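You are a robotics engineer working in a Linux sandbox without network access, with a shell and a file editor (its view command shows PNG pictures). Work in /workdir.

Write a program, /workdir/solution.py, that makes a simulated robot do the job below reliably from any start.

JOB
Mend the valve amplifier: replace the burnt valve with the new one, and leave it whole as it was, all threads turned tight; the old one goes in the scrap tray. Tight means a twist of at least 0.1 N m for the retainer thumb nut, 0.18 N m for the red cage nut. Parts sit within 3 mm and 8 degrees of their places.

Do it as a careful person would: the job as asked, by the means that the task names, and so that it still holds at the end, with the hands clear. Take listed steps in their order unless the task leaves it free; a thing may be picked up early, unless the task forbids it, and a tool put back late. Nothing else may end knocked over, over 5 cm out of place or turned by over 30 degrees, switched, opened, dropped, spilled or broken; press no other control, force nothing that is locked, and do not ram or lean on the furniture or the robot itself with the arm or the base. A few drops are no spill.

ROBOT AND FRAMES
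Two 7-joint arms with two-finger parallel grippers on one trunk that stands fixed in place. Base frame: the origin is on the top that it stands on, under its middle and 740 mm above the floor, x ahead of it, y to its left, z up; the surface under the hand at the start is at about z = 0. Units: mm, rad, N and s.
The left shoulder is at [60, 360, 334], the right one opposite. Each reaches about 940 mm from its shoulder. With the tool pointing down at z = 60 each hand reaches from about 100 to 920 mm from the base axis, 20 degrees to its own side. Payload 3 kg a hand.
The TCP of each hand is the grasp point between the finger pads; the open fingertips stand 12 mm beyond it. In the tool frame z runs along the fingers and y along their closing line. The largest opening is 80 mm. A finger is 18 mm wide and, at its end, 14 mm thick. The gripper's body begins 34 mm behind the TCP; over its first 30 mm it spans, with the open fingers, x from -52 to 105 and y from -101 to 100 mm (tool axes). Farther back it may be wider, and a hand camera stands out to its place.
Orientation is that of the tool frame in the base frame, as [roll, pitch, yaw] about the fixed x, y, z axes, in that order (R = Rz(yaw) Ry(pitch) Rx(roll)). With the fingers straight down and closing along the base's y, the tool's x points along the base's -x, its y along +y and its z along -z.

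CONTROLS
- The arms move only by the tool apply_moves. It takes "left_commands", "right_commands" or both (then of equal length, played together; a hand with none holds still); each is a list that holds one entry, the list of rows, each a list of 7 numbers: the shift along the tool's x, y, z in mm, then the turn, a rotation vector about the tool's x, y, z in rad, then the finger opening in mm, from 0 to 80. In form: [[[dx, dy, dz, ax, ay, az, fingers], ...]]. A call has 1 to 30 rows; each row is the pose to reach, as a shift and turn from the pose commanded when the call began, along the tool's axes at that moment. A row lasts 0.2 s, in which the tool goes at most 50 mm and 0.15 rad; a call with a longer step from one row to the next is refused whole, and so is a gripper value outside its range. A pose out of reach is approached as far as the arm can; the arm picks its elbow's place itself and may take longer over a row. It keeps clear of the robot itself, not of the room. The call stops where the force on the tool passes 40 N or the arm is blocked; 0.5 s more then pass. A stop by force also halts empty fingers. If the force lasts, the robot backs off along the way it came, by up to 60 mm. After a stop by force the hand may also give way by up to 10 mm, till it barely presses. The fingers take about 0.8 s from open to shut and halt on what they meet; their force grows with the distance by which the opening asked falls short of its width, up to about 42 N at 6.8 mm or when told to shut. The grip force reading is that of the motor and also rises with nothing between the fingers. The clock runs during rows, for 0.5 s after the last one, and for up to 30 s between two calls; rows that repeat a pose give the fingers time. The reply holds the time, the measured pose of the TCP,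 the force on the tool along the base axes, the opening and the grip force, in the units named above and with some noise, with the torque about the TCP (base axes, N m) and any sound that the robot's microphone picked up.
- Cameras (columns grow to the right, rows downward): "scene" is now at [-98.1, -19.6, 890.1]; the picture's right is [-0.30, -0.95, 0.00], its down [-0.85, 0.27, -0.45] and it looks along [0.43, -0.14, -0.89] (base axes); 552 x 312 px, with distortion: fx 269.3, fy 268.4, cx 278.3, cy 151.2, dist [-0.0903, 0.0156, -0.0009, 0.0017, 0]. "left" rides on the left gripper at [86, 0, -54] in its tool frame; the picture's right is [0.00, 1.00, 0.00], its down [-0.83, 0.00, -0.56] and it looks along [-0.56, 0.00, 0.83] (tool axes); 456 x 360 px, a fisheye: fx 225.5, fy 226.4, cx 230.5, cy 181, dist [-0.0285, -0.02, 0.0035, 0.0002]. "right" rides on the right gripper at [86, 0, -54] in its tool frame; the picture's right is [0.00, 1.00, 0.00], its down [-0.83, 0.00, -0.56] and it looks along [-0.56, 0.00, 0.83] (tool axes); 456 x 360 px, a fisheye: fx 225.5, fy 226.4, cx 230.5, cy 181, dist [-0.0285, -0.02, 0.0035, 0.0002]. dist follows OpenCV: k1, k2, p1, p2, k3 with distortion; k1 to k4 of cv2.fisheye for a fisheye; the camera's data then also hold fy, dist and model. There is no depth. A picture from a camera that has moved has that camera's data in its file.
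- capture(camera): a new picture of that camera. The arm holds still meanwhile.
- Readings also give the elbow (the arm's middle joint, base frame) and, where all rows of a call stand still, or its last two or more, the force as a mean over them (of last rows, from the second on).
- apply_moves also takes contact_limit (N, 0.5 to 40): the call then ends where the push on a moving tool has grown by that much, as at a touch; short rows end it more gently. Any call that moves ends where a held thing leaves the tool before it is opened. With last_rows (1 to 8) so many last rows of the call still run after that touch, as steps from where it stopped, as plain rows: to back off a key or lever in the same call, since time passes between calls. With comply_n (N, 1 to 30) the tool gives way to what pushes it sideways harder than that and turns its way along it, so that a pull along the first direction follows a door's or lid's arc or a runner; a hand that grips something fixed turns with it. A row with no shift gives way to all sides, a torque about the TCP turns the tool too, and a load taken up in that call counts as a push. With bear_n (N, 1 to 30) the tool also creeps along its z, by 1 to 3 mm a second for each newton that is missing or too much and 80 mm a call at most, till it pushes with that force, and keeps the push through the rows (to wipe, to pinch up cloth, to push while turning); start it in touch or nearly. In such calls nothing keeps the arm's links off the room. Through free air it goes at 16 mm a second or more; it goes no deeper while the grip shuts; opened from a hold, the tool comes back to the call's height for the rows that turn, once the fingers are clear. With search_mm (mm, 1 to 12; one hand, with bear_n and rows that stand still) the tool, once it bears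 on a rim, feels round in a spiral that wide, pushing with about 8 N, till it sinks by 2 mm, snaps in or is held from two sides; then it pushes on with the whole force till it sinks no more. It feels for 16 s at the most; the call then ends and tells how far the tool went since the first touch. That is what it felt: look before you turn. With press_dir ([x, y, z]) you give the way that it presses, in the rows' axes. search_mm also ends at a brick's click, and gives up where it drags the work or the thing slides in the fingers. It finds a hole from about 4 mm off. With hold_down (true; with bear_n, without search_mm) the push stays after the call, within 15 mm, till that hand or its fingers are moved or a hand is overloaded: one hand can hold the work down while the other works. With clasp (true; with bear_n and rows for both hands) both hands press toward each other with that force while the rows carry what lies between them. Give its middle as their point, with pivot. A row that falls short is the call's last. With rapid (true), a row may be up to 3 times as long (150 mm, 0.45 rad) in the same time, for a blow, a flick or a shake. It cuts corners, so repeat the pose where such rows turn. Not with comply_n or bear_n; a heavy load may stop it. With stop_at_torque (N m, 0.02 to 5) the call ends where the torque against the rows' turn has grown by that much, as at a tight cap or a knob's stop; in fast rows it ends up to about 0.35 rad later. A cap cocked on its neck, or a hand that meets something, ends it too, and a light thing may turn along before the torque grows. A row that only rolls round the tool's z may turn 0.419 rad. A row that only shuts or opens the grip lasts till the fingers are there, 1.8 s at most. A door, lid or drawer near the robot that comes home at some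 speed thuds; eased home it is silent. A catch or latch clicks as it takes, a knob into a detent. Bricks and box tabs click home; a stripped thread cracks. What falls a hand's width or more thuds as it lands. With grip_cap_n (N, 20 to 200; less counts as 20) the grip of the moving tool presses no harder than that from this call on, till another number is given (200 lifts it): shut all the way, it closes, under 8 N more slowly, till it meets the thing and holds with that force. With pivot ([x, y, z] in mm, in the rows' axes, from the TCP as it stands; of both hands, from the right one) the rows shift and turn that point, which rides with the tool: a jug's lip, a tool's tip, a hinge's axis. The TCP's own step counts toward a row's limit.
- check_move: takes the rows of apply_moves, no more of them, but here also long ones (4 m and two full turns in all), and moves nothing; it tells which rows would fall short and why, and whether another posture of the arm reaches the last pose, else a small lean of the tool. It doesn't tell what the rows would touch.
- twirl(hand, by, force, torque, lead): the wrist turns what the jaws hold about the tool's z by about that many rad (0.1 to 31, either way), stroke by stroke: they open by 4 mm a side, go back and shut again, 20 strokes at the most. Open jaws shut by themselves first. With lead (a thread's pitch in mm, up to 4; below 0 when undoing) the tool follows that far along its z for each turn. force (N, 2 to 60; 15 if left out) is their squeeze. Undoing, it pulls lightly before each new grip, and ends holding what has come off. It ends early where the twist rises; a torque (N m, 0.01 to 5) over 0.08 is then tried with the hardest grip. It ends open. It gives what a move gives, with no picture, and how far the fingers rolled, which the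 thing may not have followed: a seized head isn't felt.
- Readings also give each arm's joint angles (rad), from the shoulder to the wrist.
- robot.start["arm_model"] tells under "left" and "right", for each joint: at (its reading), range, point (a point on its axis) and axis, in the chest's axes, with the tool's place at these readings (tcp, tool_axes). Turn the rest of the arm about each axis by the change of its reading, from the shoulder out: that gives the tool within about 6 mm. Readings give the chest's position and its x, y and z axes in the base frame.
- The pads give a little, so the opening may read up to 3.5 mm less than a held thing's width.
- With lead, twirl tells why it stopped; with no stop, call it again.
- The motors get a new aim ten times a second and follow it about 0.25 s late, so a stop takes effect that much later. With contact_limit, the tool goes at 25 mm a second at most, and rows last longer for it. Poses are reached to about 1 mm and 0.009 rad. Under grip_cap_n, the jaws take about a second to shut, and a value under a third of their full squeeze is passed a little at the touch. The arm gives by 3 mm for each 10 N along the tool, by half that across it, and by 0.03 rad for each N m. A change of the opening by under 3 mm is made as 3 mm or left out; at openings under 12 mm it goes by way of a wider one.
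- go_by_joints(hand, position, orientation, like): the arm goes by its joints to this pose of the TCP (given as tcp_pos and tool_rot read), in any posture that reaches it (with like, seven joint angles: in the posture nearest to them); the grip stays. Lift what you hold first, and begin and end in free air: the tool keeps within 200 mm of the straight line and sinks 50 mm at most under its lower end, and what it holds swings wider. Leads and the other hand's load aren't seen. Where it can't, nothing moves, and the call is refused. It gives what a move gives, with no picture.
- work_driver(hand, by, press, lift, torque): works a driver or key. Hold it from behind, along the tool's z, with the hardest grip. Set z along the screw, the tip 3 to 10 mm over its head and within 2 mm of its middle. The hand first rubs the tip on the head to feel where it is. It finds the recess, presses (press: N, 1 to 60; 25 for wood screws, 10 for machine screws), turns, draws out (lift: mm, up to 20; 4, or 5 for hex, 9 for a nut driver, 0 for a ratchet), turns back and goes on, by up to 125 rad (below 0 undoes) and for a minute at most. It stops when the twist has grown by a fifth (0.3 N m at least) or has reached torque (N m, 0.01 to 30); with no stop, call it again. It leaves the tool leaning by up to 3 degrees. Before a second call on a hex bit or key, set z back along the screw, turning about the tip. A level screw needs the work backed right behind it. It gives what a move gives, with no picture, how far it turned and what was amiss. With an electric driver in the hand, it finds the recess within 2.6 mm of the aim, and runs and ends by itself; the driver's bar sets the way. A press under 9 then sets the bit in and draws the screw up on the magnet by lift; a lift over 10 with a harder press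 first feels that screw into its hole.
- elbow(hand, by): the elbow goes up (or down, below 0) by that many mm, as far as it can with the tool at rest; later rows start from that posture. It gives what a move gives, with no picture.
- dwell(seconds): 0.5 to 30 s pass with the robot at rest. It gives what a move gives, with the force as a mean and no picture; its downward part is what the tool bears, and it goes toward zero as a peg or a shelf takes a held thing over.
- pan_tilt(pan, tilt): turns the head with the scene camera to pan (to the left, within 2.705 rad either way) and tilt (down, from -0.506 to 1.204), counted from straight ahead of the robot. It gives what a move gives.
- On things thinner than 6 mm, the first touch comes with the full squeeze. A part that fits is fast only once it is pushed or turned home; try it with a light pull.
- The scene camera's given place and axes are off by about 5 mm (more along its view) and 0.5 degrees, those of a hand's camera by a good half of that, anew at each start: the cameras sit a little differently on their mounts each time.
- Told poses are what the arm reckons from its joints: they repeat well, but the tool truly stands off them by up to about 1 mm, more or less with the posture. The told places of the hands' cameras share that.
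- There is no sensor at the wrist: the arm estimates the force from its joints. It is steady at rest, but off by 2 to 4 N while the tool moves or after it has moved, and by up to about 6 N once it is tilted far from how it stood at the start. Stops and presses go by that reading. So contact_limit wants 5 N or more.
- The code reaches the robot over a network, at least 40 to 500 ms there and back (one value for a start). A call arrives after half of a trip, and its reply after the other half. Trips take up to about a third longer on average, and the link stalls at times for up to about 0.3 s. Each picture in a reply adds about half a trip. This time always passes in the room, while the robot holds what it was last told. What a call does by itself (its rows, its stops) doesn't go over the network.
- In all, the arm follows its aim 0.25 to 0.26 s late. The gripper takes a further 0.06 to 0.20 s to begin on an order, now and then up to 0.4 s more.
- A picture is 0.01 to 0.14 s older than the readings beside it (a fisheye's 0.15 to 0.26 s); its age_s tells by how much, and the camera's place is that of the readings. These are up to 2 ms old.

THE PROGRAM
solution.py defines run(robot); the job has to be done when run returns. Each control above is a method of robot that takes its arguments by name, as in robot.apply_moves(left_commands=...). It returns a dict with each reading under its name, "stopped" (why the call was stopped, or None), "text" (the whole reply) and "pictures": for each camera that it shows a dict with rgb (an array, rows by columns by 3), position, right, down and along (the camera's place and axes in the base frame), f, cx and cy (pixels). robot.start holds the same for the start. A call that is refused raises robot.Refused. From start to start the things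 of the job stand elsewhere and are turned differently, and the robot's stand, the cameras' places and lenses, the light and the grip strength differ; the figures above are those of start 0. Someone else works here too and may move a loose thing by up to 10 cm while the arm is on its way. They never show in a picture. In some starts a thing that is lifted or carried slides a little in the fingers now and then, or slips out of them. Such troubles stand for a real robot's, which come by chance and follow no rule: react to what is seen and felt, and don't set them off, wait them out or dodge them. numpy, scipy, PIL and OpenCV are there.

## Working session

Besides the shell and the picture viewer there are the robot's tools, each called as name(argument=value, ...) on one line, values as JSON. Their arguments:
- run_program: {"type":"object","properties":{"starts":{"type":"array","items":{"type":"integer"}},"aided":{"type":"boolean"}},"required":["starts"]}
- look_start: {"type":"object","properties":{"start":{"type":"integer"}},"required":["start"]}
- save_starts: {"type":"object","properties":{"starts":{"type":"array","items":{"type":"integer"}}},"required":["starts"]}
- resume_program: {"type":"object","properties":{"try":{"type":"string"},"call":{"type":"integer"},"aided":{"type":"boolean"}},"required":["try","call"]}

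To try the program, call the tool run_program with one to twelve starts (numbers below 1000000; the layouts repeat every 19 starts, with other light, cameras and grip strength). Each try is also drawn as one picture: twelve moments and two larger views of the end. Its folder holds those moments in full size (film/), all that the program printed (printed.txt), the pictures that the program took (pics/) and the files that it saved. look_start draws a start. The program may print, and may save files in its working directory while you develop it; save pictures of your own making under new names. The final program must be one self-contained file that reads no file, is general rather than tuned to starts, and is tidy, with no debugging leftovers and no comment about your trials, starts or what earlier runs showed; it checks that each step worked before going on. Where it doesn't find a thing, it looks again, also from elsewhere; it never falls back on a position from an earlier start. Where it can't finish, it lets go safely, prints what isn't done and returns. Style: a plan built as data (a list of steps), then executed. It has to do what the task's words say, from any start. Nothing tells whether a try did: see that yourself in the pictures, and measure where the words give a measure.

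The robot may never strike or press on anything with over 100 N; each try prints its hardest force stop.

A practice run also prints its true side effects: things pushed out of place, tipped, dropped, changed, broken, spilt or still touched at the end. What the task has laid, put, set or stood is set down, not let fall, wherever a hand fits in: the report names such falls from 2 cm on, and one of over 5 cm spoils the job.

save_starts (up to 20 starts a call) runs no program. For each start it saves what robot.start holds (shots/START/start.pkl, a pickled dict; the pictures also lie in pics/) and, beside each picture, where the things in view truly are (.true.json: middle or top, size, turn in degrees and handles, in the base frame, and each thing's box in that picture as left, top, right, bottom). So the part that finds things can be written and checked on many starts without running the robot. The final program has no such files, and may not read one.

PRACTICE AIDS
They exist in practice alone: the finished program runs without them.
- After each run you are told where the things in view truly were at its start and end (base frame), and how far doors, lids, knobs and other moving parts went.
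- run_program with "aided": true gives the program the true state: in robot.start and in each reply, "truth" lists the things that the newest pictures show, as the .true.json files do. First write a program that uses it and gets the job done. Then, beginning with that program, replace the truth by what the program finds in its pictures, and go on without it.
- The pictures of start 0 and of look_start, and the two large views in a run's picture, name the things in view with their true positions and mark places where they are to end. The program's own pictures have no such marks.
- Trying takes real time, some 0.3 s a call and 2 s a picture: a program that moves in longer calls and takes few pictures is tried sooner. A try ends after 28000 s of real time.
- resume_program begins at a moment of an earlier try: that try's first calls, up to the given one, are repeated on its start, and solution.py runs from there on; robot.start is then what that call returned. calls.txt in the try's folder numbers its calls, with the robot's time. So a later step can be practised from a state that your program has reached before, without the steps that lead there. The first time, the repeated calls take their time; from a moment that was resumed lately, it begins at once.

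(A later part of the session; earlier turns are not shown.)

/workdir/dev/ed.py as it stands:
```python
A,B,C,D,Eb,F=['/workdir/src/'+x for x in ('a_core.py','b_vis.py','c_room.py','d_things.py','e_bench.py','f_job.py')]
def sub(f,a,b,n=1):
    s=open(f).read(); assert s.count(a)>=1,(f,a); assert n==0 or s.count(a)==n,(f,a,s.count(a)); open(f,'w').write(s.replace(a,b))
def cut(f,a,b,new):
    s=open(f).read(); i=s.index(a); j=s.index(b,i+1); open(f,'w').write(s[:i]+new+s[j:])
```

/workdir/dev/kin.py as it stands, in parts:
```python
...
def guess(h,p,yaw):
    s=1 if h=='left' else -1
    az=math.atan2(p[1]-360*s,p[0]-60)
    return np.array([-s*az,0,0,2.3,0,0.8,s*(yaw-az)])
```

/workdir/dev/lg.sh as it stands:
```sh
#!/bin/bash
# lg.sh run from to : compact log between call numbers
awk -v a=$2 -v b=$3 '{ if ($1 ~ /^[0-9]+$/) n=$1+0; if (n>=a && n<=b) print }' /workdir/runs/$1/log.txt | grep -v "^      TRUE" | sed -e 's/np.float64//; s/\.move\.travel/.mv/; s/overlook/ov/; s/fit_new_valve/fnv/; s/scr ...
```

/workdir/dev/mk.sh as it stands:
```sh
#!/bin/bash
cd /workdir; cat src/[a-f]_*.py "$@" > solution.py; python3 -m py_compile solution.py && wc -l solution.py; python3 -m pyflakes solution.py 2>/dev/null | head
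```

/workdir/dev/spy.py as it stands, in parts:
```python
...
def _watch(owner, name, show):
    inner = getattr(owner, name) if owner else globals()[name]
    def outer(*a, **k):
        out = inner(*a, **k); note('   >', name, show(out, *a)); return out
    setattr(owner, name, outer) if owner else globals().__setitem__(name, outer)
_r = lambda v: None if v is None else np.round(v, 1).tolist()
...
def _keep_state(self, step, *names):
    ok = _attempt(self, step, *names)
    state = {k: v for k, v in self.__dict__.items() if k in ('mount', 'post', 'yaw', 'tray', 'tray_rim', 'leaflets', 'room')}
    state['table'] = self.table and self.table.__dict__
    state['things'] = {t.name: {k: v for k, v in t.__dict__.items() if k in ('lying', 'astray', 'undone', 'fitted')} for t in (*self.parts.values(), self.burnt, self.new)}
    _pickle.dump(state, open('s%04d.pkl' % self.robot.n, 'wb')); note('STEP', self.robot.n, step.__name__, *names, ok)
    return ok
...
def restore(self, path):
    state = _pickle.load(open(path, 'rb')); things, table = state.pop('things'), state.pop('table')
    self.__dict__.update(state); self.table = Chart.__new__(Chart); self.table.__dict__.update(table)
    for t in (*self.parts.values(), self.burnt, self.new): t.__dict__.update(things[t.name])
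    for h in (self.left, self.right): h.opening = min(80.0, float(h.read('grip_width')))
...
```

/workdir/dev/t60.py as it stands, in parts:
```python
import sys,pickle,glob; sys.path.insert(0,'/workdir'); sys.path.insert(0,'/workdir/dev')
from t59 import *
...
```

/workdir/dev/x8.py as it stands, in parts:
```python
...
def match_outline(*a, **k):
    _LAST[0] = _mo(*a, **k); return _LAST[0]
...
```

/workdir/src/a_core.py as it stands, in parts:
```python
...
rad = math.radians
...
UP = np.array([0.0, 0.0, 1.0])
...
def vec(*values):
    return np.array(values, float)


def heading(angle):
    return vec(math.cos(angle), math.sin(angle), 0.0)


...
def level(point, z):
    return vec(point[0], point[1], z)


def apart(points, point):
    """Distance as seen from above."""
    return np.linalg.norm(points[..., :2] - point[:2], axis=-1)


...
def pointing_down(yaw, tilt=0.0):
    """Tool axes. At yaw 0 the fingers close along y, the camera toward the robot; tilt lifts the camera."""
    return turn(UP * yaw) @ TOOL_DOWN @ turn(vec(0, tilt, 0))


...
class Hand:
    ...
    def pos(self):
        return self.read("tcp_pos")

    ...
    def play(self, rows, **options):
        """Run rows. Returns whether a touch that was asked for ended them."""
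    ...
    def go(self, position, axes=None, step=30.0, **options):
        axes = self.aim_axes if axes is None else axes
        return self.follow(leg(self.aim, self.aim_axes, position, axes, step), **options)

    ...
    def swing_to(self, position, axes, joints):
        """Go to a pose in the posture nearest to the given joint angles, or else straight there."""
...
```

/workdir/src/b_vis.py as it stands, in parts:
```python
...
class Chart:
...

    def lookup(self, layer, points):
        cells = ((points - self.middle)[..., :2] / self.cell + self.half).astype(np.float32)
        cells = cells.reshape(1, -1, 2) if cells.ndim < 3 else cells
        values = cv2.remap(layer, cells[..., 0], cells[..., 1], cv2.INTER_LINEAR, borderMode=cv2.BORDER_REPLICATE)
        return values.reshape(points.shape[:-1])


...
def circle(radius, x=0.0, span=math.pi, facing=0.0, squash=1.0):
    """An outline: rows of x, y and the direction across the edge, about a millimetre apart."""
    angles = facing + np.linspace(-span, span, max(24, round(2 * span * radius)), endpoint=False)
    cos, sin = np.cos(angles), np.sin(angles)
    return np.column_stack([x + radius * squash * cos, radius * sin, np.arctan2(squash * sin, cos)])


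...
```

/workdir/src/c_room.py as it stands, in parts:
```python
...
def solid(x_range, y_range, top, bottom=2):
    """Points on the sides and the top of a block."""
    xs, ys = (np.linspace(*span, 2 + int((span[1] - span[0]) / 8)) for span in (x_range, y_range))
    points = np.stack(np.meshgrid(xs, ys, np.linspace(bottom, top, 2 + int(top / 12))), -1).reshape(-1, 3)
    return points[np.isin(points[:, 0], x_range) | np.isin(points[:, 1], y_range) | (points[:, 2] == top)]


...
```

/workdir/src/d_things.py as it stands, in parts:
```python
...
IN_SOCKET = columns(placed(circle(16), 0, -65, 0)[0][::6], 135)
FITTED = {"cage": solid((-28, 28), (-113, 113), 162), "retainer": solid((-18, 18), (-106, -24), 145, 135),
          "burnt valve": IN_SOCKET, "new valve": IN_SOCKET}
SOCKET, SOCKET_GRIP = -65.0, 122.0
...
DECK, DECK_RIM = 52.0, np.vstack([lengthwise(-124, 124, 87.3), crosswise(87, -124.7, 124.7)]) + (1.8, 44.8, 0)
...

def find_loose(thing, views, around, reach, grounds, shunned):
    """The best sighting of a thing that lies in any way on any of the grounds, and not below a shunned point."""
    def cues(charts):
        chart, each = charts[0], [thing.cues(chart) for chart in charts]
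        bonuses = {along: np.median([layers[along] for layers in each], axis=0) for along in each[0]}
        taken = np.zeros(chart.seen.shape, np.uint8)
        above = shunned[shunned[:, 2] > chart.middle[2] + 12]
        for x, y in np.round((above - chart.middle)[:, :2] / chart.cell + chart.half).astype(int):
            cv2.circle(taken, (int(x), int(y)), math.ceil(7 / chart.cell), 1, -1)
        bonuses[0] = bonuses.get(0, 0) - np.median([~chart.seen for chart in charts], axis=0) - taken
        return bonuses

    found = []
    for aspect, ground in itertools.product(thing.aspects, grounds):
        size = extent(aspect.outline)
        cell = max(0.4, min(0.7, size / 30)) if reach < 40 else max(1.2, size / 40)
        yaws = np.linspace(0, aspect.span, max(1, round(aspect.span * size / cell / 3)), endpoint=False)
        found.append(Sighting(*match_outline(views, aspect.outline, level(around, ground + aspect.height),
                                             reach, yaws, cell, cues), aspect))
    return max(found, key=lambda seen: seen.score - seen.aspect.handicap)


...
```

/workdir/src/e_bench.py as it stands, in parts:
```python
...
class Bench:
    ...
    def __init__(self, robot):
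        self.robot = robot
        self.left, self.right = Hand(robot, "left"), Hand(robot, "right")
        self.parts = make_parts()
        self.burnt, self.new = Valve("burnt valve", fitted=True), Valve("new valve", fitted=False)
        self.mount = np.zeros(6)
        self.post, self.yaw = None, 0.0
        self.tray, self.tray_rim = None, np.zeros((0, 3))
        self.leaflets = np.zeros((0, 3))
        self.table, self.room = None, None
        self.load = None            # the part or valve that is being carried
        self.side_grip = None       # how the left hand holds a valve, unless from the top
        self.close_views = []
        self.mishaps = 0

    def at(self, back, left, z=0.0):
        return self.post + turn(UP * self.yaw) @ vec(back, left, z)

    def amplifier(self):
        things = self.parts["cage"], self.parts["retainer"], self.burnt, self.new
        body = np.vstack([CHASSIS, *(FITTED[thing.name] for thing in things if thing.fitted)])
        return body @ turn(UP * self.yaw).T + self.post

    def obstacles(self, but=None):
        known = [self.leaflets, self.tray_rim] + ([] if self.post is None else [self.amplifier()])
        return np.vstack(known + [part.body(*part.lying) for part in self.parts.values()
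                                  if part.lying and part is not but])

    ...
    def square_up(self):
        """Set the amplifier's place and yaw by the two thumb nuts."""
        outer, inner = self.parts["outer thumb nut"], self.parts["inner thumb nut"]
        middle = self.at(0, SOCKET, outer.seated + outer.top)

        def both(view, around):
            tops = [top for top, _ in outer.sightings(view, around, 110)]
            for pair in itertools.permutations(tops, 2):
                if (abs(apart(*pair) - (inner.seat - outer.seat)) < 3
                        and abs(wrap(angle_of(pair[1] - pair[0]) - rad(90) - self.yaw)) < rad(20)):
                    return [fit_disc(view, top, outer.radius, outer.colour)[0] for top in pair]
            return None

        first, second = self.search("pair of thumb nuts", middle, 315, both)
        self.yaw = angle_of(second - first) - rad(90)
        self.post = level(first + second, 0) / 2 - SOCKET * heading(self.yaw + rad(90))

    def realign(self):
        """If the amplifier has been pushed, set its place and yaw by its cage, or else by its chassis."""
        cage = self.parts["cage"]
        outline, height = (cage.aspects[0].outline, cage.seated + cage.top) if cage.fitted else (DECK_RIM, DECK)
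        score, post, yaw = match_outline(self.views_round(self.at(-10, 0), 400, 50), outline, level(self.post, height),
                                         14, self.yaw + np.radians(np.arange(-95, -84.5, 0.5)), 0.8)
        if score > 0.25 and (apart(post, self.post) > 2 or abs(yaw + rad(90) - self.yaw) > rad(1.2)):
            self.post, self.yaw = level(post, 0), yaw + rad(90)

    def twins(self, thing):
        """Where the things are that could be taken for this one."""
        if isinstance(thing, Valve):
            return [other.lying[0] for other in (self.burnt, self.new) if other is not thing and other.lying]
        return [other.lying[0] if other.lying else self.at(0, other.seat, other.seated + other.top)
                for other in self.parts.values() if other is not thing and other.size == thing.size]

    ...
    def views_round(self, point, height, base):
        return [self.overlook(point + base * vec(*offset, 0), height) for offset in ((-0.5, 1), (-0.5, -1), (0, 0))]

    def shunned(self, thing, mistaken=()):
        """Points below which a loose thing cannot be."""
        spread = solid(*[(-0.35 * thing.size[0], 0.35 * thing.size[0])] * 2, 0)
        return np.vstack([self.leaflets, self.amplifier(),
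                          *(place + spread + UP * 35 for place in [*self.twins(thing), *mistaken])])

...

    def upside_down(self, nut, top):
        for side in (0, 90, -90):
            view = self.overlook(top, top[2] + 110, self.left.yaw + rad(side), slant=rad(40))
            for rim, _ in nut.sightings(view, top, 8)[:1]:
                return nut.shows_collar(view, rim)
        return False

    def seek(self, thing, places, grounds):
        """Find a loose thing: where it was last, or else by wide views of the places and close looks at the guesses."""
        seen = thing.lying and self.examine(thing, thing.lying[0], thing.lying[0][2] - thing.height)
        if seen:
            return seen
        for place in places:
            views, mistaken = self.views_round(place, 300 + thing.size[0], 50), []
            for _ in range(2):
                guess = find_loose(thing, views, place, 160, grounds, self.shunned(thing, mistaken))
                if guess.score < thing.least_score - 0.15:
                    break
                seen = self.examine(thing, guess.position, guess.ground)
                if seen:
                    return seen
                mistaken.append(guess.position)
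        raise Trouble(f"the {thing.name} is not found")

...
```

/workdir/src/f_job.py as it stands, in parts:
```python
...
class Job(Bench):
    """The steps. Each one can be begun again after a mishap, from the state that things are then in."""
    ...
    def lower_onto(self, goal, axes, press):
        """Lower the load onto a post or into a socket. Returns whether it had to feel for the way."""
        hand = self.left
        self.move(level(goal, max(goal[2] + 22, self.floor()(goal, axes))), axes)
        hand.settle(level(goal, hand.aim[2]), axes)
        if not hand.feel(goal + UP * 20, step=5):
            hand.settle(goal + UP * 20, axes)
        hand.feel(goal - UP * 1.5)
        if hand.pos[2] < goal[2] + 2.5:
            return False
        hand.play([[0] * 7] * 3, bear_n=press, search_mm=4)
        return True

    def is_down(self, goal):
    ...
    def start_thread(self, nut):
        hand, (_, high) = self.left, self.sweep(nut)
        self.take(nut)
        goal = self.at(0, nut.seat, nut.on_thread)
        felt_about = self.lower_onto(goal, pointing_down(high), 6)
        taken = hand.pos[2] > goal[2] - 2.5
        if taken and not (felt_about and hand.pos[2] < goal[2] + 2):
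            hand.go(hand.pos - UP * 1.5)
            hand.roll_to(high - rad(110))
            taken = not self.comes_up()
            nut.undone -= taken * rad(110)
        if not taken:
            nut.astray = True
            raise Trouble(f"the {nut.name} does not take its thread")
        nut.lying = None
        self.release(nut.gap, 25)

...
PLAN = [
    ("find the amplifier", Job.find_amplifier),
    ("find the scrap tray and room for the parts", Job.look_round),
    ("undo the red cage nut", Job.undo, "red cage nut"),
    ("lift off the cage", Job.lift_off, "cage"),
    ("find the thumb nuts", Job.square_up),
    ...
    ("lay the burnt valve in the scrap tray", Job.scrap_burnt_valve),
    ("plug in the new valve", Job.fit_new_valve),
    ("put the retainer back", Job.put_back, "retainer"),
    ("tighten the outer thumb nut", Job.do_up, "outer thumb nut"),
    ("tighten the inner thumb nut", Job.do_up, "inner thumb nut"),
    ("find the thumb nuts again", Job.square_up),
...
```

View /tmp/z.png

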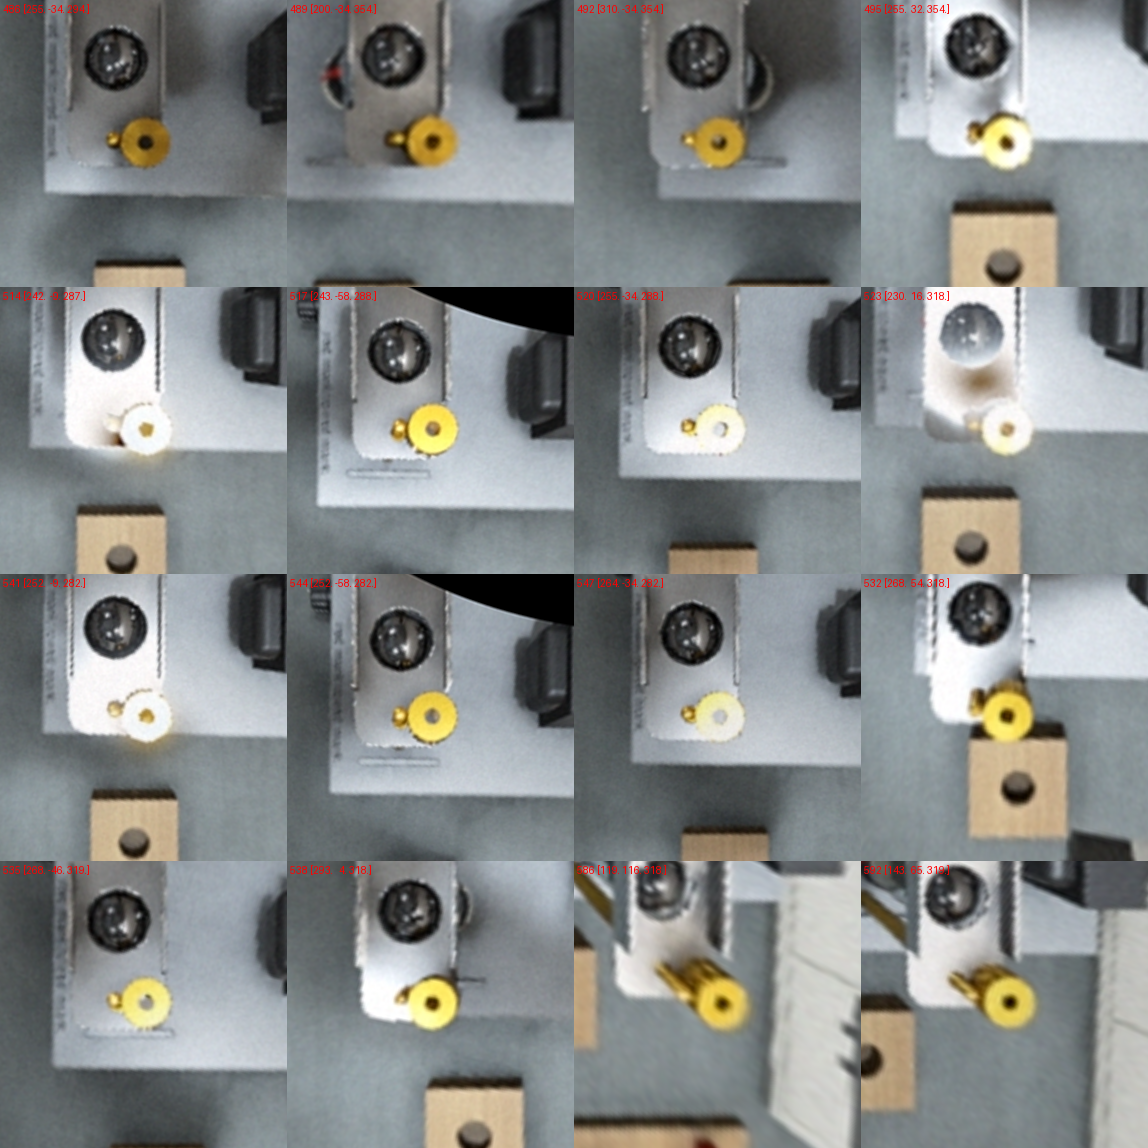

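```bash
cd /workdir; cp -r src dev/old/src_040; cat > /tmp/e2.py <<'EOF'
import sys; sys.path.insert(0,'/workdir/dev')
from ed import *
sub(D,'''FITTED = {"cage": solid((-28, 28), (-113, 113), 162), "retainer": solid((-18, 18), (-106, -24), 145, 135),
          "burnt valve": IN_SOCKET, "new valve": IN_SOCKET}''','''FITTED = {"cage": solid((-28, 28), (-113, 113), 162), "burnt valve": IN_SOCKET, "new valve": IN_SOCKET,
          "retainer": np.vstack([solid((-18, 18), (-106, -24), 137, 136), solid((-18, 18), (-83, -47), 145, 137)])}''')
cut(D,'''def find_loose(''','''    found = []
    for aspect, ground in''','''def find_loose(thing, views, around, reach, grounds, shunned, supports):
    """The best sighting of a thing that lies in any way on any of the grounds, but not below a shunned point,
    and high above the table only on a support."""
    def cues(ground, charts):
        chart, each = charts[0], [thing.cues(chart) for chart in charts]
        bonuses = {along: np.median([layers[along] for layers in each], axis=0) for along in each[0]}
        ruled_out = chart.near(shunned[shunned[:, 2] > chart.middle[2] + 12], 7)
        if ground > 30:
            ruled_out |= ~chart.near(supports[np.abs(supports[:, 2] + 2.5 - ground) < 6], thing.size[0] / 2)
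        bonuses[0] = bonuses.get(0, 0) - np.median([~chart.seen for chart in charts], axis=0) - ruled_out
        return bonuses

''')
sub(D,"reach, yaws, cell, cues), aspect))","reach, yaws, cell, functools.partial(cues, ground)), aspect))")
sub(B,'''    def lookup(self, layer, points):''','''    def near(self, points, distance):
        """The cells within a distance of any of the points, as seen from above."""
        marks = np.zeros(self.seen.shape, np.uint8)
        for x, y in np.round((points - self.middle)[:, :2] / self.cell + self.half):
            cv2.circle(marks, (int(x), int(y)), math.ceil(distance / self.cell), 1, -1)
        return marks > 0

    def lookup(self, layer, points):''')
cut(Eb,'''    def shunned(self, thing''','''    def upside_down(''','''    def best_sighting(self, thing, views, around, reach, grounds, mistaken=()):
        """A loose thing is not looked for within others, nor where something could be taken for it."""
        spread = solid(*[(-0.35 * thing.size[0], 0.35 * thing.size[0])] * 2, 0)
        shunned = [self.leaflets, self.amplifier(), self.tray_rim + UP * 20 * isinstance(thing, Nut),
                   *(place + spread + UP * 35 for place in [*self.twins(thing), *mistaken])]
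        return find_loose(thing, views, around, reach, grounds, np.vstack(shunned), self.obstacles(but=thing))

    def examine(self, thing, place, ground, aside=ELSEWHERE[0]):
        """How a loose thing lies, from close above a place and a ground that it is thought to be on."""
        height, base = ground + thing.height + 115 + thing.size[0], 20 + thing.size[0] / 4
        self.close_views = self.views_round(place + aside, height, base)
        grounds = [0] if ground < 9 and apart(place, self.tray) > 70 else ground + np.arange(-8, 9, 2)
        for reach in (40, 4):
            seen = self.best_sighting(thing, self.close_views, place, reach, grounds)
            place = seen.position
        return seen if seen.score > thing.least_score else None

''')
cut(Eb,'''                guess = find_loose(thing, views''','''                if seen:
                    return seen
                mistaken''','''                guess = self.best_sighting(thing, views, place, 160, grounds, mistaken)
                if guess.score < thing.least_score - 0.15:
                    break
                seen = self.examine(thing, guess.position, guess.ground)
                if not seen and guess.score > thing.least_score + 0.1:      # glare may hide it from right above
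                    seen = self.examine(thing, guess.position, guess.ground, self.ELSEWHERE[1 + self.mishaps % 4] / 2)
''')
cut(Eb,'''    def realign(self):''','''    def twins(self''','''    def shift_seen(self):
        """How far the cage, or else the chassis, is seen to be from the amplifier's known place: in x, y and yaw."""
        cage = self.parts["cage"]
        outline, height = (cage.aspects[0].outline, cage.seated + cage.top) if cage.fitted else (DECK_RIM, DECK)
        score, post, yaw = match_outline(self.views_round(self.at(-10, 0), 400, 50), outline, level(self.post, height),
                                         14, self.yaw + np.radians(np.arange(-95, -84.5, 0.5)), 0.8)
        return vec(*(post - self.post)[:2], yaw + rad(90) - self.yaw) if score > 0.3 else self.false_shift

    def realign(self):
        """The amplifier slides a little while it is worked on: follow it."""
        shift = self.shift_seen() - self.false_shift
        self.post, self.yaw = self.post + level(shift, 0), self.yaw + shift[2]

''')
sub(Eb,'''        self.post = level(first + second, 0) / 2 - SOCKET * heading(self.yaw + rad(90))
''','''        self.post = level(first + second, 0) / 2 - SOCKET * heading(self.yaw + rad(90))
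        self.false_shift = self.shift_seen()
''')
sub(Eb,'''        self.post, self.yaw = None, 0.0
''','''        self.post, self.yaw = None, 0.0
        self.false_shift = np.zeros(3)      # what the wide views show when the amplifier has not shifted
''')
cut(F,'''        felt_about = self.lower_onto(''','''            hand.go(hand.pos - UP * 1.5)''','''        self.lower_onto(goal, pointing_down(high), 6)
        taken = hand.pos[2] > goal[2] - 2.5 and apart(hand.pos, goal) < 5
        if taken:
''')
sub(F,'''"""Lower the load onto a post or into a socket. Returns whether it had to feel for the way."""''','''"""Lower the load onto a post or into a socket, and feel for the way if it stops short."""''')
sub(F,'''        if hand.pos[2] < goal[2] + 2.5:
            return False
        hand.play([[0] * 7] * 3, bear_n=press, search_mm=4)
        return True
''','''        if hand.pos[2] > goal[2] + 2.5:
            hand.play([[0] * 7] * 3, bear_n=press, search_mm=4)
''')
sub(F,'''    ("plug in the new valve", Job.fit_new_valve),
    ("put the retainer back", Job.put_back, "retainer"),
    ("tighten the outer thumb nut", Job.do_up, "outer thumb nut"),
''','''    ("find the socket", Job.realign),
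    ("plug in the new valve", Job.fit_new_valve),
    ("find the studs", Job.realign),
    ("put the retainer back", Job.put_back, "retainer"),
    ("find the outer stud", Job.realign),
    ("tighten the outer thumb nut", Job.do_up, "outer thumb nut"),
    ("find the inner stud", Job.realign),
''')
EOF
python3 /tmp/e2.py; dev/mk.sh; awk 'length>120' src/*.py; cat dev/x7.py dev/x7a.py; ls runs/040_start130/s*.pkl; grep -rn "felt_about" dev/old/*/f_job.py | head -20
```

```text
1962 solution.py
import random
TN={'retainer':'valve retainer','outer thumb nut':'retainer thumb nut','inner thumb nut':'retainer thumb nut','red cage nut':'red cage nut','cage':'valve cage'}
def truth_of(self,part):
    r=self.robot.capture(camera='left')
    others=[o.lying[0] for o in self.parts.values() if o is not part and o.lying and o.size==part.size]
    T=[t for t in r.get('truth') or [] if t['name']==TN[part.name] and all(apart(vec(*t['centre']),o)>6 for o in others)]
    return [(_r(t['centre']),t['tilt'],round(t['yaw'])) for t in T]
def let_fall(self,rows,part):
    hand=self.left
    for r in rows[-3:]: r[6]=part.size[1]+14
    hand.carried_width=None; hand.play(rows); hand.fingers(0)
    raise Trouble('TEST drop')
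def tip_drop(self,name,tilt,height):
    part=self.parts[name]; hand=self.left
    self.locate(part)
    if part.name in _DONE: return
    self.take(part); _DONE.add(part.name)
    axes=pointing_down(hand.yaw,rad(tilt))
    hand.go(level(hand.aim,height),axes)
    let_fall(self,[[0,0,0,0,0,0,0.] for _ in range(3)],part)
def way_drop(self,name,share):
    part=self.parts[name]; hand=self.left
    self.locate(part)
    if part.name in _DONE: return
    self.take(part); _DONE.add(part.name)
    goal=self.at(0,part.seat,part.seated); axes=pointing_down(self.yaw-rad(90))
    route=self.routes(level(goal,max(goal[2]+22,self.floor()(goal,axes))),axes)[0]
    n=max(1,int(share*(len(route)-3)))
    route=route[:n+3]
    if len(route)>30: hand.follow(route[:-20]); route=route[-20:]
    let_fall(self,[hand.row_to(*p) for p in route],part)
_DONE=set(); _DEAD=set()
def trial(self,kind,name,*args):
    if name in _DEAD or not self.parts[name].lying: return
    _DONE.clear(); n0=self.robot.n
    note('TRIAL',kind.__name__,name,args)
    _LIMIT[0]=n0+230
    try: ok=_attempt(self,kind,name,*args)
    except Enough:
        ok=False; _LIMIT[0]=1e9; self.free_hands()
    _LIMIT[0]=1e9
    part=self.parts[name]
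    if ok and part.lying: self.overlook(part.lying[0],260)
    print('RESULT',kind.__name__,name,args,ok,'calls',n0,self.robot.n,'believed',part.lying and _r(part.lying[0]),'true',truth_of(self,part))
    if not ok: _DEAD.add(name)
def resume(self,path):
    restore(self,path); self.right.swing_to(*self.RIGHT_REST)
class Enough(Exception): pass
_LIMIT=[1e9]; _view=Bench.view
def _limited(self):
    if self.robot.n>_LIMIT[0]: raise Enough()
    return _view(self)
Bench.view=_limited
def upset(self,name):
    part=self.parts[name]
    if name not in _DONE:
        _DONE.add(name); part.astray=True
        seen=self.seek(part,self.round_about(part),self.GROUNDS)
        seen.aspect=part.aspects[1] if name=='retainer' else replace(seen.aspect,rightings=NUT_RIGHTINGS)
        self.set_down_anew(part,seen)
    self.locate(part)
PLAN[:]=[('resume',resume,'/workdir/runs/031_start39/s0283.pkl'),
 ('t',trial,upset,'retainer'),('t',trial,upset,'inner thumb nut'),('t',trial,upset,'red cage nut')]
runs/040_start130/s0020.pkl
runs/040_start130/s0030.pkl
runs/040_start130/s0079.pkl
runs/040_start130/s0103.pkl
runs/040_start130/s0106.pkl
runs/040_start130/s0165.pkl
runs/040_start130/s0255.pkl
runs/040_start130/s0271.pkl
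runs/040_start130/s0300.pkl
runs/040_start130/s0415.pkl
runs/040_start130/s0442.pkl
runs/040_start130/s1180.pkl
runs/040_start130/s1181.pkl
dev/old/src_016/f_job.py:156:        felt_about = self.lower_onto(goal, pointing_down(high), nut.standing, 6)
dev/old/src_016/f_job.py:157:        if not (felt_about and hand.pos[2] < goal[2] + 2):
dev/old/src_017/f_job.py:154:        felt_about = self.lower_onto(goal, pointing_down(high), 6)
dev/old/src_017/f_job.py:155:        if not (felt_about and hand.pos[2] < goal[2] + 2):
dev/old/src_019/f_job.py:165:        felt_about = self.lower_onto(goal, pointing_down(high), 6)
dev/old/src_019/f_job.py:166:        if not (felt_about and hand.pos[2] < goal[2] + 2):
dev/old/src_032/f_job.py:263:        felt_about = self.lower_onto(goal, pointing_down(high), 6)
dev/old/src_032/f_job.py:265:        if taken and not (felt_about and hand.pos[2] < goal[2] + 2):
dev/old/src_035/f_job.py:271:        felt_about = self.lower_onto(goal, pointing_down(high), 6)
dev/old/src_035/f_job.py:273:        if taken and not (felt_about and hand.pos[2] < goal[2] + 2):
dev/old/src_038/f_job.py:309:        felt_about = self.lower_onto(goal, pointing_down(high), 6)
dev/old/src_038/f_job.py:311:        if taken and not (felt_about and hand.pos[2] < goal[2] + 2):
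dev/old/src_039/f_job.py:309:        felt_about = self.lower_onto(goal, pointing_down(high), 6)
dev/old/src_039/f_job.py:311:        if taken and not (felt_about and hand.pos[2] < goal[2] + 2):
dev/old/src_040/f_job.py:314:        felt_about = self.lower_onto(goal, pointing_down(high), 6)
dev/old/src_040/f_job.py:316:        if taken and not (felt_about and hand.pos[2] < goal[2] + 2):
```

```bash
cd /workdir; sed -i "s/'leaflets', 'room')}/'leaflets', 'room', 'false_shift')}/" dev/spy.py; cat >> dev/spy.py <<'EOF'
_watch(Job, 'shift_seen', lambda o, s: (_r(o[:2]), round(math.degrees(o[2]), 2), 'net', _r((o - s.false_shift)[:2]), round(math.degrees((o - s.false_shift)[2]), 2)))
EOF
cat > dev/x9.py <<'EOF'

def resume(self):
    restore(self, '/workdir/runs/040_start130/s0442.pkl'); self.parts['outer thumb nut'].lying = None; self.right.swing_to(*self.RIGHT_REST)
PLAN[:] = [('resume', resume)] + PLAN[[p[0] for p in PLAN].index('tighten the outer thumb nut'):]
EOF
dev/mk.sh dev/spy.py dev/x9.py; sed -n 480,486p runs/040_start130/calls.txt | cut -c1-150
```

```text
2049 solution.py
480 848.7 s apply_moves
481 849.8 s apply_moves
482 851.1 s apply_moves
483 851.3 s check_move
484 855.2 s apply_moves
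485 855.4 s capture
486 855.7 s check_move
```

resume_program(try="040_start130", call=483, aided=true)

```text
start 130: the program ran to its end; ended at 2082 s after 712 calls; force stops 1, the hardest at 40 N; side effects: none; picture: runs/041_start130/film.png
truly, at the start (base frame, mm): valve cage middle [254.0, 62.0, 107.0], turned -90.0 degrees; new valve middle [171.0, -111.0, 15.0], turned -162.0 degrees; red cage nut middle [254.0, 62.0, 170.0], turned -90.0 degrees; burnt valve middle [254.0, -3.0, 96.0], turned -90.0 degrees; scrap top [406.0, 313.0, 4.0], turned -94.0 degrees; leaflet middle [523.0, -29.0, 133.0], turned -93.0 degrees; red bar magnet middle [371.0, -283.0, 13.0], turned -90.0 degrees; scrap tray middle [406.0, 313.0, 15.0], turned -94.0 degrees
truly, at the end (base frame, mm): valve cage middle [252.0, 64.0, 107.0], turned -91.0 degrees; red cage nut middle [252.0, 64.0, 170.0], turned -161.0 degrees; burnt valve middle [396.0, 304.0, 19.0], turned 0.0 degrees; scrap top [406.0, 313.0, 4.0], turned -94.0 degrees; valve amplifier middle [296.0, 61.0, 87.0], turned -91.0 degrees; valve amplifier tone knob middle [201.0, 68.0, 32.0], turned to 0.0 degrees (shut 0.0, open 300.0); valve amplifier volume knob middle [202.0, 125.0, 32.0], turned to 0.0 degrees (shut 0.0, open 300.0); leaflet middle [523.0, -29.0, 133.0], turned -93.0 degrees; valve holding block middle [266.0, -145.0, 11.0], turned -90.0 degrees; leaflet middle [570.0, -560.0, 133.0], turned -90.0 degrees; black coil middle [306.0, -775.0, 15.0], turned -90.0 degrees; cream coil middle [364.0, -775.0, 15.0], turned -90.0 degrees; pole piece board middle [286.0, -775.0, 9.0], turned -90.0 degrees; scrap tray middle [406.0, 313.0, 15.0], turned -94.0 degrees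; blue bar magnet middle [371.0, -387.0, 13.0], turned -90.0 degrees
truly, parts that move: valve amplifier tone knob turns from 0 (shut) to 300 (open) degrees: 0 at the start, 0 to 0 on the way, 0 at the end; valve amplifier volume knob turns from 0 (shut) to 300 (open) degrees: 0 at the start, 0 to 0 on the way, 0 at the end
Mishap: the outer thumb nut is not seen on its thread.
Mishap: the outer thumb nut is not between the fingers.
Mishap: the fingers meet something on their way to the outer thumb nut.
The amplifier is mended.
```

```bash
cd /workdir; dev/lg.sh 041_start130 0 330 200 | grep -v "views_round\|CHK\|CHECK\|centre_on" | sed 's/do_up.locate.retrieve.//' | cut -c1-200 | head -130; tail -1 runs/041_start130/log.txt;  grep "TRUE" runs/041_start130/log.txt | grep -o "('nut', \[[0-9.]*, [-0-9.]*, [0-9.]*\], [-0-9]*, [0-9.]*)" | grep -v "522.0, 447" | uniq -c | head
```

```text
1 t851 untwist L [255.6 -29.6 399.7] yaw 30 tilt 1 F [1.0 -0.9 0.1] Tz -0.35 w 80.0 0.1 q [-0.0 -0.7 0.9 2.3 0.5 1.4 1.2] ez607   
      TEXT left joints allow a turn about the tool's z of: [5.236 -1.222] | stops so far: 1 the hardest at 40 N
2 t857 untwist.swing_to L [450.3 149.6 529.4] yaw -180 F [-0.3 -2.1 1.9] Tz -0.2 w 80.0 0.1 q [0.5 -0.3 0.0 1.9 0.0 1.6 -2.7] ez659   
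      TEXT stops so far: 1 the hardest at 40 N
3 t857 resume.swing_to R [300.0 -600.0 400.1] yaw 0 F [1.2 -2.5 -0.3] Tz 0.0 w 51.6 0.1 q [0.4 -1.1 -0.8 2.5 -0.7 1.6 -0.1] ez517   
STEP 3 resume True
   > sightings ('outer thumb nut' [])
   > sightings ('outer thumb nut' [])
   > sightings ('outer thumb nut' [])
   > sightings ('outer thumb nut' [])
   > sightings ('outer thumb nut' [])
## Mishap: the outer thumb nut is not seen on its thread.
19 t876 free_hands.fingers L [302.2 -145.9 278.8] yaw -45 tilt 15 F [1.3 1.8 -0.3] Tz -0.14 w 80.0 0.0 q [0.5 0.3 0.6 1.9 -0.1 1.3 0.4] ez619   
20 t878 free_hands.back_off L [307.9 -151.8 308.7] yaw -45 tilt 15 F [0.2 1.7 -1.6] Tz -0.37 w 80.0 0.1 q [0.5 0.3 0.6 1.8 -0.1 1.4 0.4] ez620   
   > shift_seen ([-1.3 1.8] -0.65 'net' [-1.3 1.8] -0.65)
   > find_loose ('outer thumb nut' 40 (0.23) [252.2 -3.0 147.3] 319 'aspect' 2 'ground' 134.3)
   > find_loose ('outer thumb nut' 4 (0.12) [252.5 -3.7 149.3] 320 'aspect' 2 'ground' 136.3)
   > find_loose ('outer thumb nut' 160 (0.16) [267.2 -145.5 20.5] 84 'aspect' 2 'ground' 7.5)
   > find_loose ('outer thumb nut' 160 (0.26) [255.5 -3.0 133.5] -14 'aspect' 0 'ground' 120.0)
   > find_loose ('outer thumb nut' 160 (0.49) [299.7 -272.2 13.5] 0 'aspect' 0 'ground' 0.0)
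   > find_loose ('outer thumb nut' 40 (0.51) [282.2 -294.1 9.1] 88 'aspect' 1 'ground' 0.0)
   > find_loose ('outer thumb nut' 4 (0.43) [281.8 -293.7 9.1] 89 'aspect' 1 'ground' 0.0)
   > find_loose ('outer thumb nut' 160 (0.49) [281.6 -292.9 39.1] 285 'aspect' 1 'ground' 30.0)
   > find_loose ('outer thumb nut' 40 (0.58) [309.9 -271.6 31.1] 91 'aspect' 1 'ground' 22.0)
   > find_loose ('outer thumb nut' 4 (0.48) [308.5 -274.6 37.1] 88 'aspect' 1 'ground' 28.0)
97 t1010 set_down_anew.outer.approach.move L [305.2 -259.7 76.8] yaw -99 tilt 24 F [-1.2 2.4 3.0] Tz -0.04 w 27.5 0.0 q [0.7 0.7 0.5 2.0 -0.5 0.1 -0.3] ez519   
98 t1012 set_down_anew.outer.approach.move L [308.5 -261.3 70.4] yaw -92 tilt 25 F [1.4 0.9 1.5] Tz -0.15 w 27.5 0.1 q [0.7 0.8 0.5 2.0 -0.5 0.1 -0.2] ez514   
   > approach (0 1 25 0 (8.4) 0)
99 t1013 set_down_anew.close_on.settle L [308.3 -261.0 70.6] yaw -92 tilt 25 F [-0.8 0.4 1.5] Tz -0.07 w 27.5 0.0 q [0.7 0.8 0.5 2.0 -0.5 0.1 -0.2] ez514   
100 t1015 set_down_anew.close_on.settle L [308.6 -262.9 70.0] yaw -92 tilt 25 F [-0.5 2.4 1.2] Tz -0.07 w 27.5 0.1 q [0.7 0.8 0.5 2.0 -0.5 0.1 -0.2] ez513   
101 t1016 set_down_anew.close_on.settle L [308.6 -263.2 70.4] yaw -92 tilt 25 F [-0.2 2.4 3.3] Tz 0.01 w 27.5 0.1 q [0.7 0.8 0.5 2.0 -0.5 0.1 -0.2] ez513   
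102 t1018 set_down_anew.close_on.feel L [308.3 -274.4 45.9] yaw -92 tilt 25 F [0.4 2.6 1.2] Tz -0.12 w 27.5 0.1 q [0.7 0.8 0.4 1.9 -0.5 0.1 -0.2] ez492 CL8  
103 t1020 set_down_anew.close_on.feel L [308.5 -274.6 38.7] yaw -92 tilt 25 F [1.0 1.3 1.7] Tz -0.05 w 27.5 0.1 q [0.7 0.8 0.4 1.9 -0.5 0.1 -0.2] ez487 CL6  
104 t1021 set_down_anew.close_on.grip.fingers L [308.4 -274.5 38.7] yaw -92 tilt 25 F [1.0 1.4 1.7] Tz -0.05 w 0.0 29.1 q [0.7 0.8 0.4 1.9 -0.5 0.1 -0.2] ez487 cap200  
## Mishap: the outer thumb nut is not between the fingers.
105 t1022 free_hands.fingers L [308.4 -274.5 38.6] yaw -92 tilt 25 F [1.0 1.4 1.6] Tz -0.05 w 11.9 0.2 q [0.7 0.8 0.4 1.9 -0.5 0.1 -0.2] ez487   
106 t1023 free_hands.back_off L [308.9 -261.7 64.9] yaw -92 tilt 25 F [1.3 0.9 -0.4] Tz -0.24 w 11.9 0.0 q [0.7 0.8 0.4 2.0 -0.5 0.1 -0.2] ez510   
   > shift_seen ([-0.3 -0.9] -0.02 'net' [-0.3 -0.9] -0.02)
   > find_loose ('outer thumb nut' 40 (0.51) [284.0 -291.9 29.1] 86 'aspect' 1 'ground' 20.0)
   > find_loose ('outer thumb nut' 4 (0.45) [284.9 -287.9 29.1] 93 'aspect' 1 'ground' 20.0)
129 t1056 set_down_anew.outer.approach.move L [284.2 -276.1 62.9] yaw -88 tilt 25 F [0.8 2.2 2.5] Tz -0.18 w 28.1 0.2 q [0.6 0.8 0.5 1.9 -0.9 0.2 0.3] ez496   
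   > approach (0 1 25 0 (8.4) 0)
130 t1058 set_down_anew.close_on.settle L [284.3 -276.1 62.8] yaw -88 tilt 25 F [0.6 3.2 2.3] Tz -0.01 w 28.1 0.0 q [0.6 0.8 0.5 1.9 -0.9 0.2 0.3] ez496   
131 t1060 set_down_anew.close_on.feel L [284.6 -283.8 54.3] yaw -88 tilt 25 F [1.6 0.8 2.7] Tz -0.22 w 28.1 0.2 q [0.7 0.9 0.5 1.9 -0.9 0.2 0.3] ez487 CL8 STOP row 6 touch
      TEXT left joints allow a turn about the tool's z of: [4.014 -3.316] | stops so far: 1 the hardest at 40 N | stopped in row 6 touch
132 t1061 set_down_anew.close_on L [284.9 -284.0 54.3] yaw -88 tilt 25 F [0.8 1.4 2.2] Tz -0.07 w 28.1 0.7 q [0.7 0.9 0.5 1.9 -0.9 0.2 0.3] ez487 CL6 STOP row 2 touch
## Mishap: the fingers meet something on their way to the outer thumb nut.
133 t1062 free_hands.fingers L [284.8 -284.0 54.2] yaw -88 tilt 25 F [0.8 1.3 2.1] Tz -0.14 w 40.0 0.1 q [0.7 0.9 0.5 1.9 -0.9 0.2 0.3] ez487   
134 t1063 free_hands.back_off L [283.3 -270.6 81.3] yaw -88 tilt 25 F [1.7 1.8 0.5] Tz -0.16 w 40.0 0.1 q [0.6 0.8 0.5 1.9 -0.9 0.2 0.3] ez511   
   > shift_seen ([0.7 1.2] -0.1 'net' [0.7 1.2] -0.1)
   > find_loose ('outer thumb nut' 40 (0.42) [286.5 -328.7 29.1] 94 'aspect' 1 'ground' 20.0)
   > find_loose ('outer thumb nut' 4 (0.44) [284.7 -331.8 21.1] 88 'aspect' 1 'ground' 12.0)
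   > find_loose ('outer thumb nut' 160 (0.62) [298.6 -402.2 21.0] 5 'aspect' 0 'ground' 7.5)
   > find_loose ('outer thumb nut' 40 (0.21) [283.3 -362.8 9.1] 284 'aspect' 1 'ground' 0.0)
   > find_loose ('outer thumb nut' 4 (0.23) [283.8 -359.4 9.1] 270 'aspect' 1 'ground' 0.0)
   > find_loose ('outer thumb nut' 40 (0.39) [282.9 -375.6 9.1] 77 'aspect' 1 'ground' 0.0)
   > find_loose ('outer thumb nut' 4 (0.34) [282.3 -375.9 9.1] 71 'aspect' 1 'ground' 0.0)
   > find_loose ('outer thumb nut' 160 (0.57) [284.2 -381.3 43.0] 11 'aspect' 2 'ground' 30.0)
   > find_loose ('outer thumb nut' 40 (0.37) [286.1 -337.5 39.1] 265 'aspect' 1 'ground' 30.0)
   > find_loose ('outer thumb nut' 4 (0.39) [283.8 -332.7 31.1] 90 'aspect' 1 'ground' 22.0)
   > find_loose ('outer thumb nut' 40 (0.35) [314.2 -337.6 39.1] 259 'aspect' 1 'ground' 30.0)
   > find_loose ('outer thumb nut' 4 (0.34) [314.4 -334.0 39.1] 84 'aspect' 1 'ground' 30.0)
   > find_loose ('outer thumb nut' 160 (0.47) [286.3 -299.8 20.5] 3 'aspect' 2 'ground' 7.5)
   > find_loose ('outer thumb nut' 40 (0.42) [284.1 -340.0 9.1] 80 'aspect' 1 'ground' 0.0)
   > find_loose ('outer thumb nut' 4 (0.37) [283.8 -345.0 9.1] 267 'aspect' 1 'ground' 0.0)
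   > find_loose ('outer thumb nut' 160 (0.46) [314.8 -295.9 28.0] 208 'aspect' 2 'ground' 15.0)
   > find_loose ('outer thumb nut' 40 (0.57) [289.1 -296.1 36.5] 5 'aspect' 0 'ground' 23.0)
   > find_loose ('outer thumb nut' 4 (0.38) [286.2 -294.8 24.1] 79 'aspect' 1 'ground' 15.0)
real 1834
     36 ('nut', [398.0, 446.0, 7.0], 159, 0)
      1 ('nut', [398.0, 447.0, 7.0], 158, 0)
      3 ('nut', [251.0, -32.0, 147.0], -12, 0)
      3 ('nut', [250.0, -32.0, 142.0], 80, 0)
      1 ('nut', [523.0, 447.0, 7.0], -67, 0)
      1 ('nut', [251.0, 30.0, 147.0], 148, 0)
      1 ('nut', [250.0, -32.0, 142.0], 80, 0)
      1 ('nut', [251.0, 30.0, 142.0], -120, 0)
      1 ('nut', [250.0, -32.0, 142.0], 80, 0)
      1 ('nut', [251.0, 30.0, 142.0], -120, 0)
```

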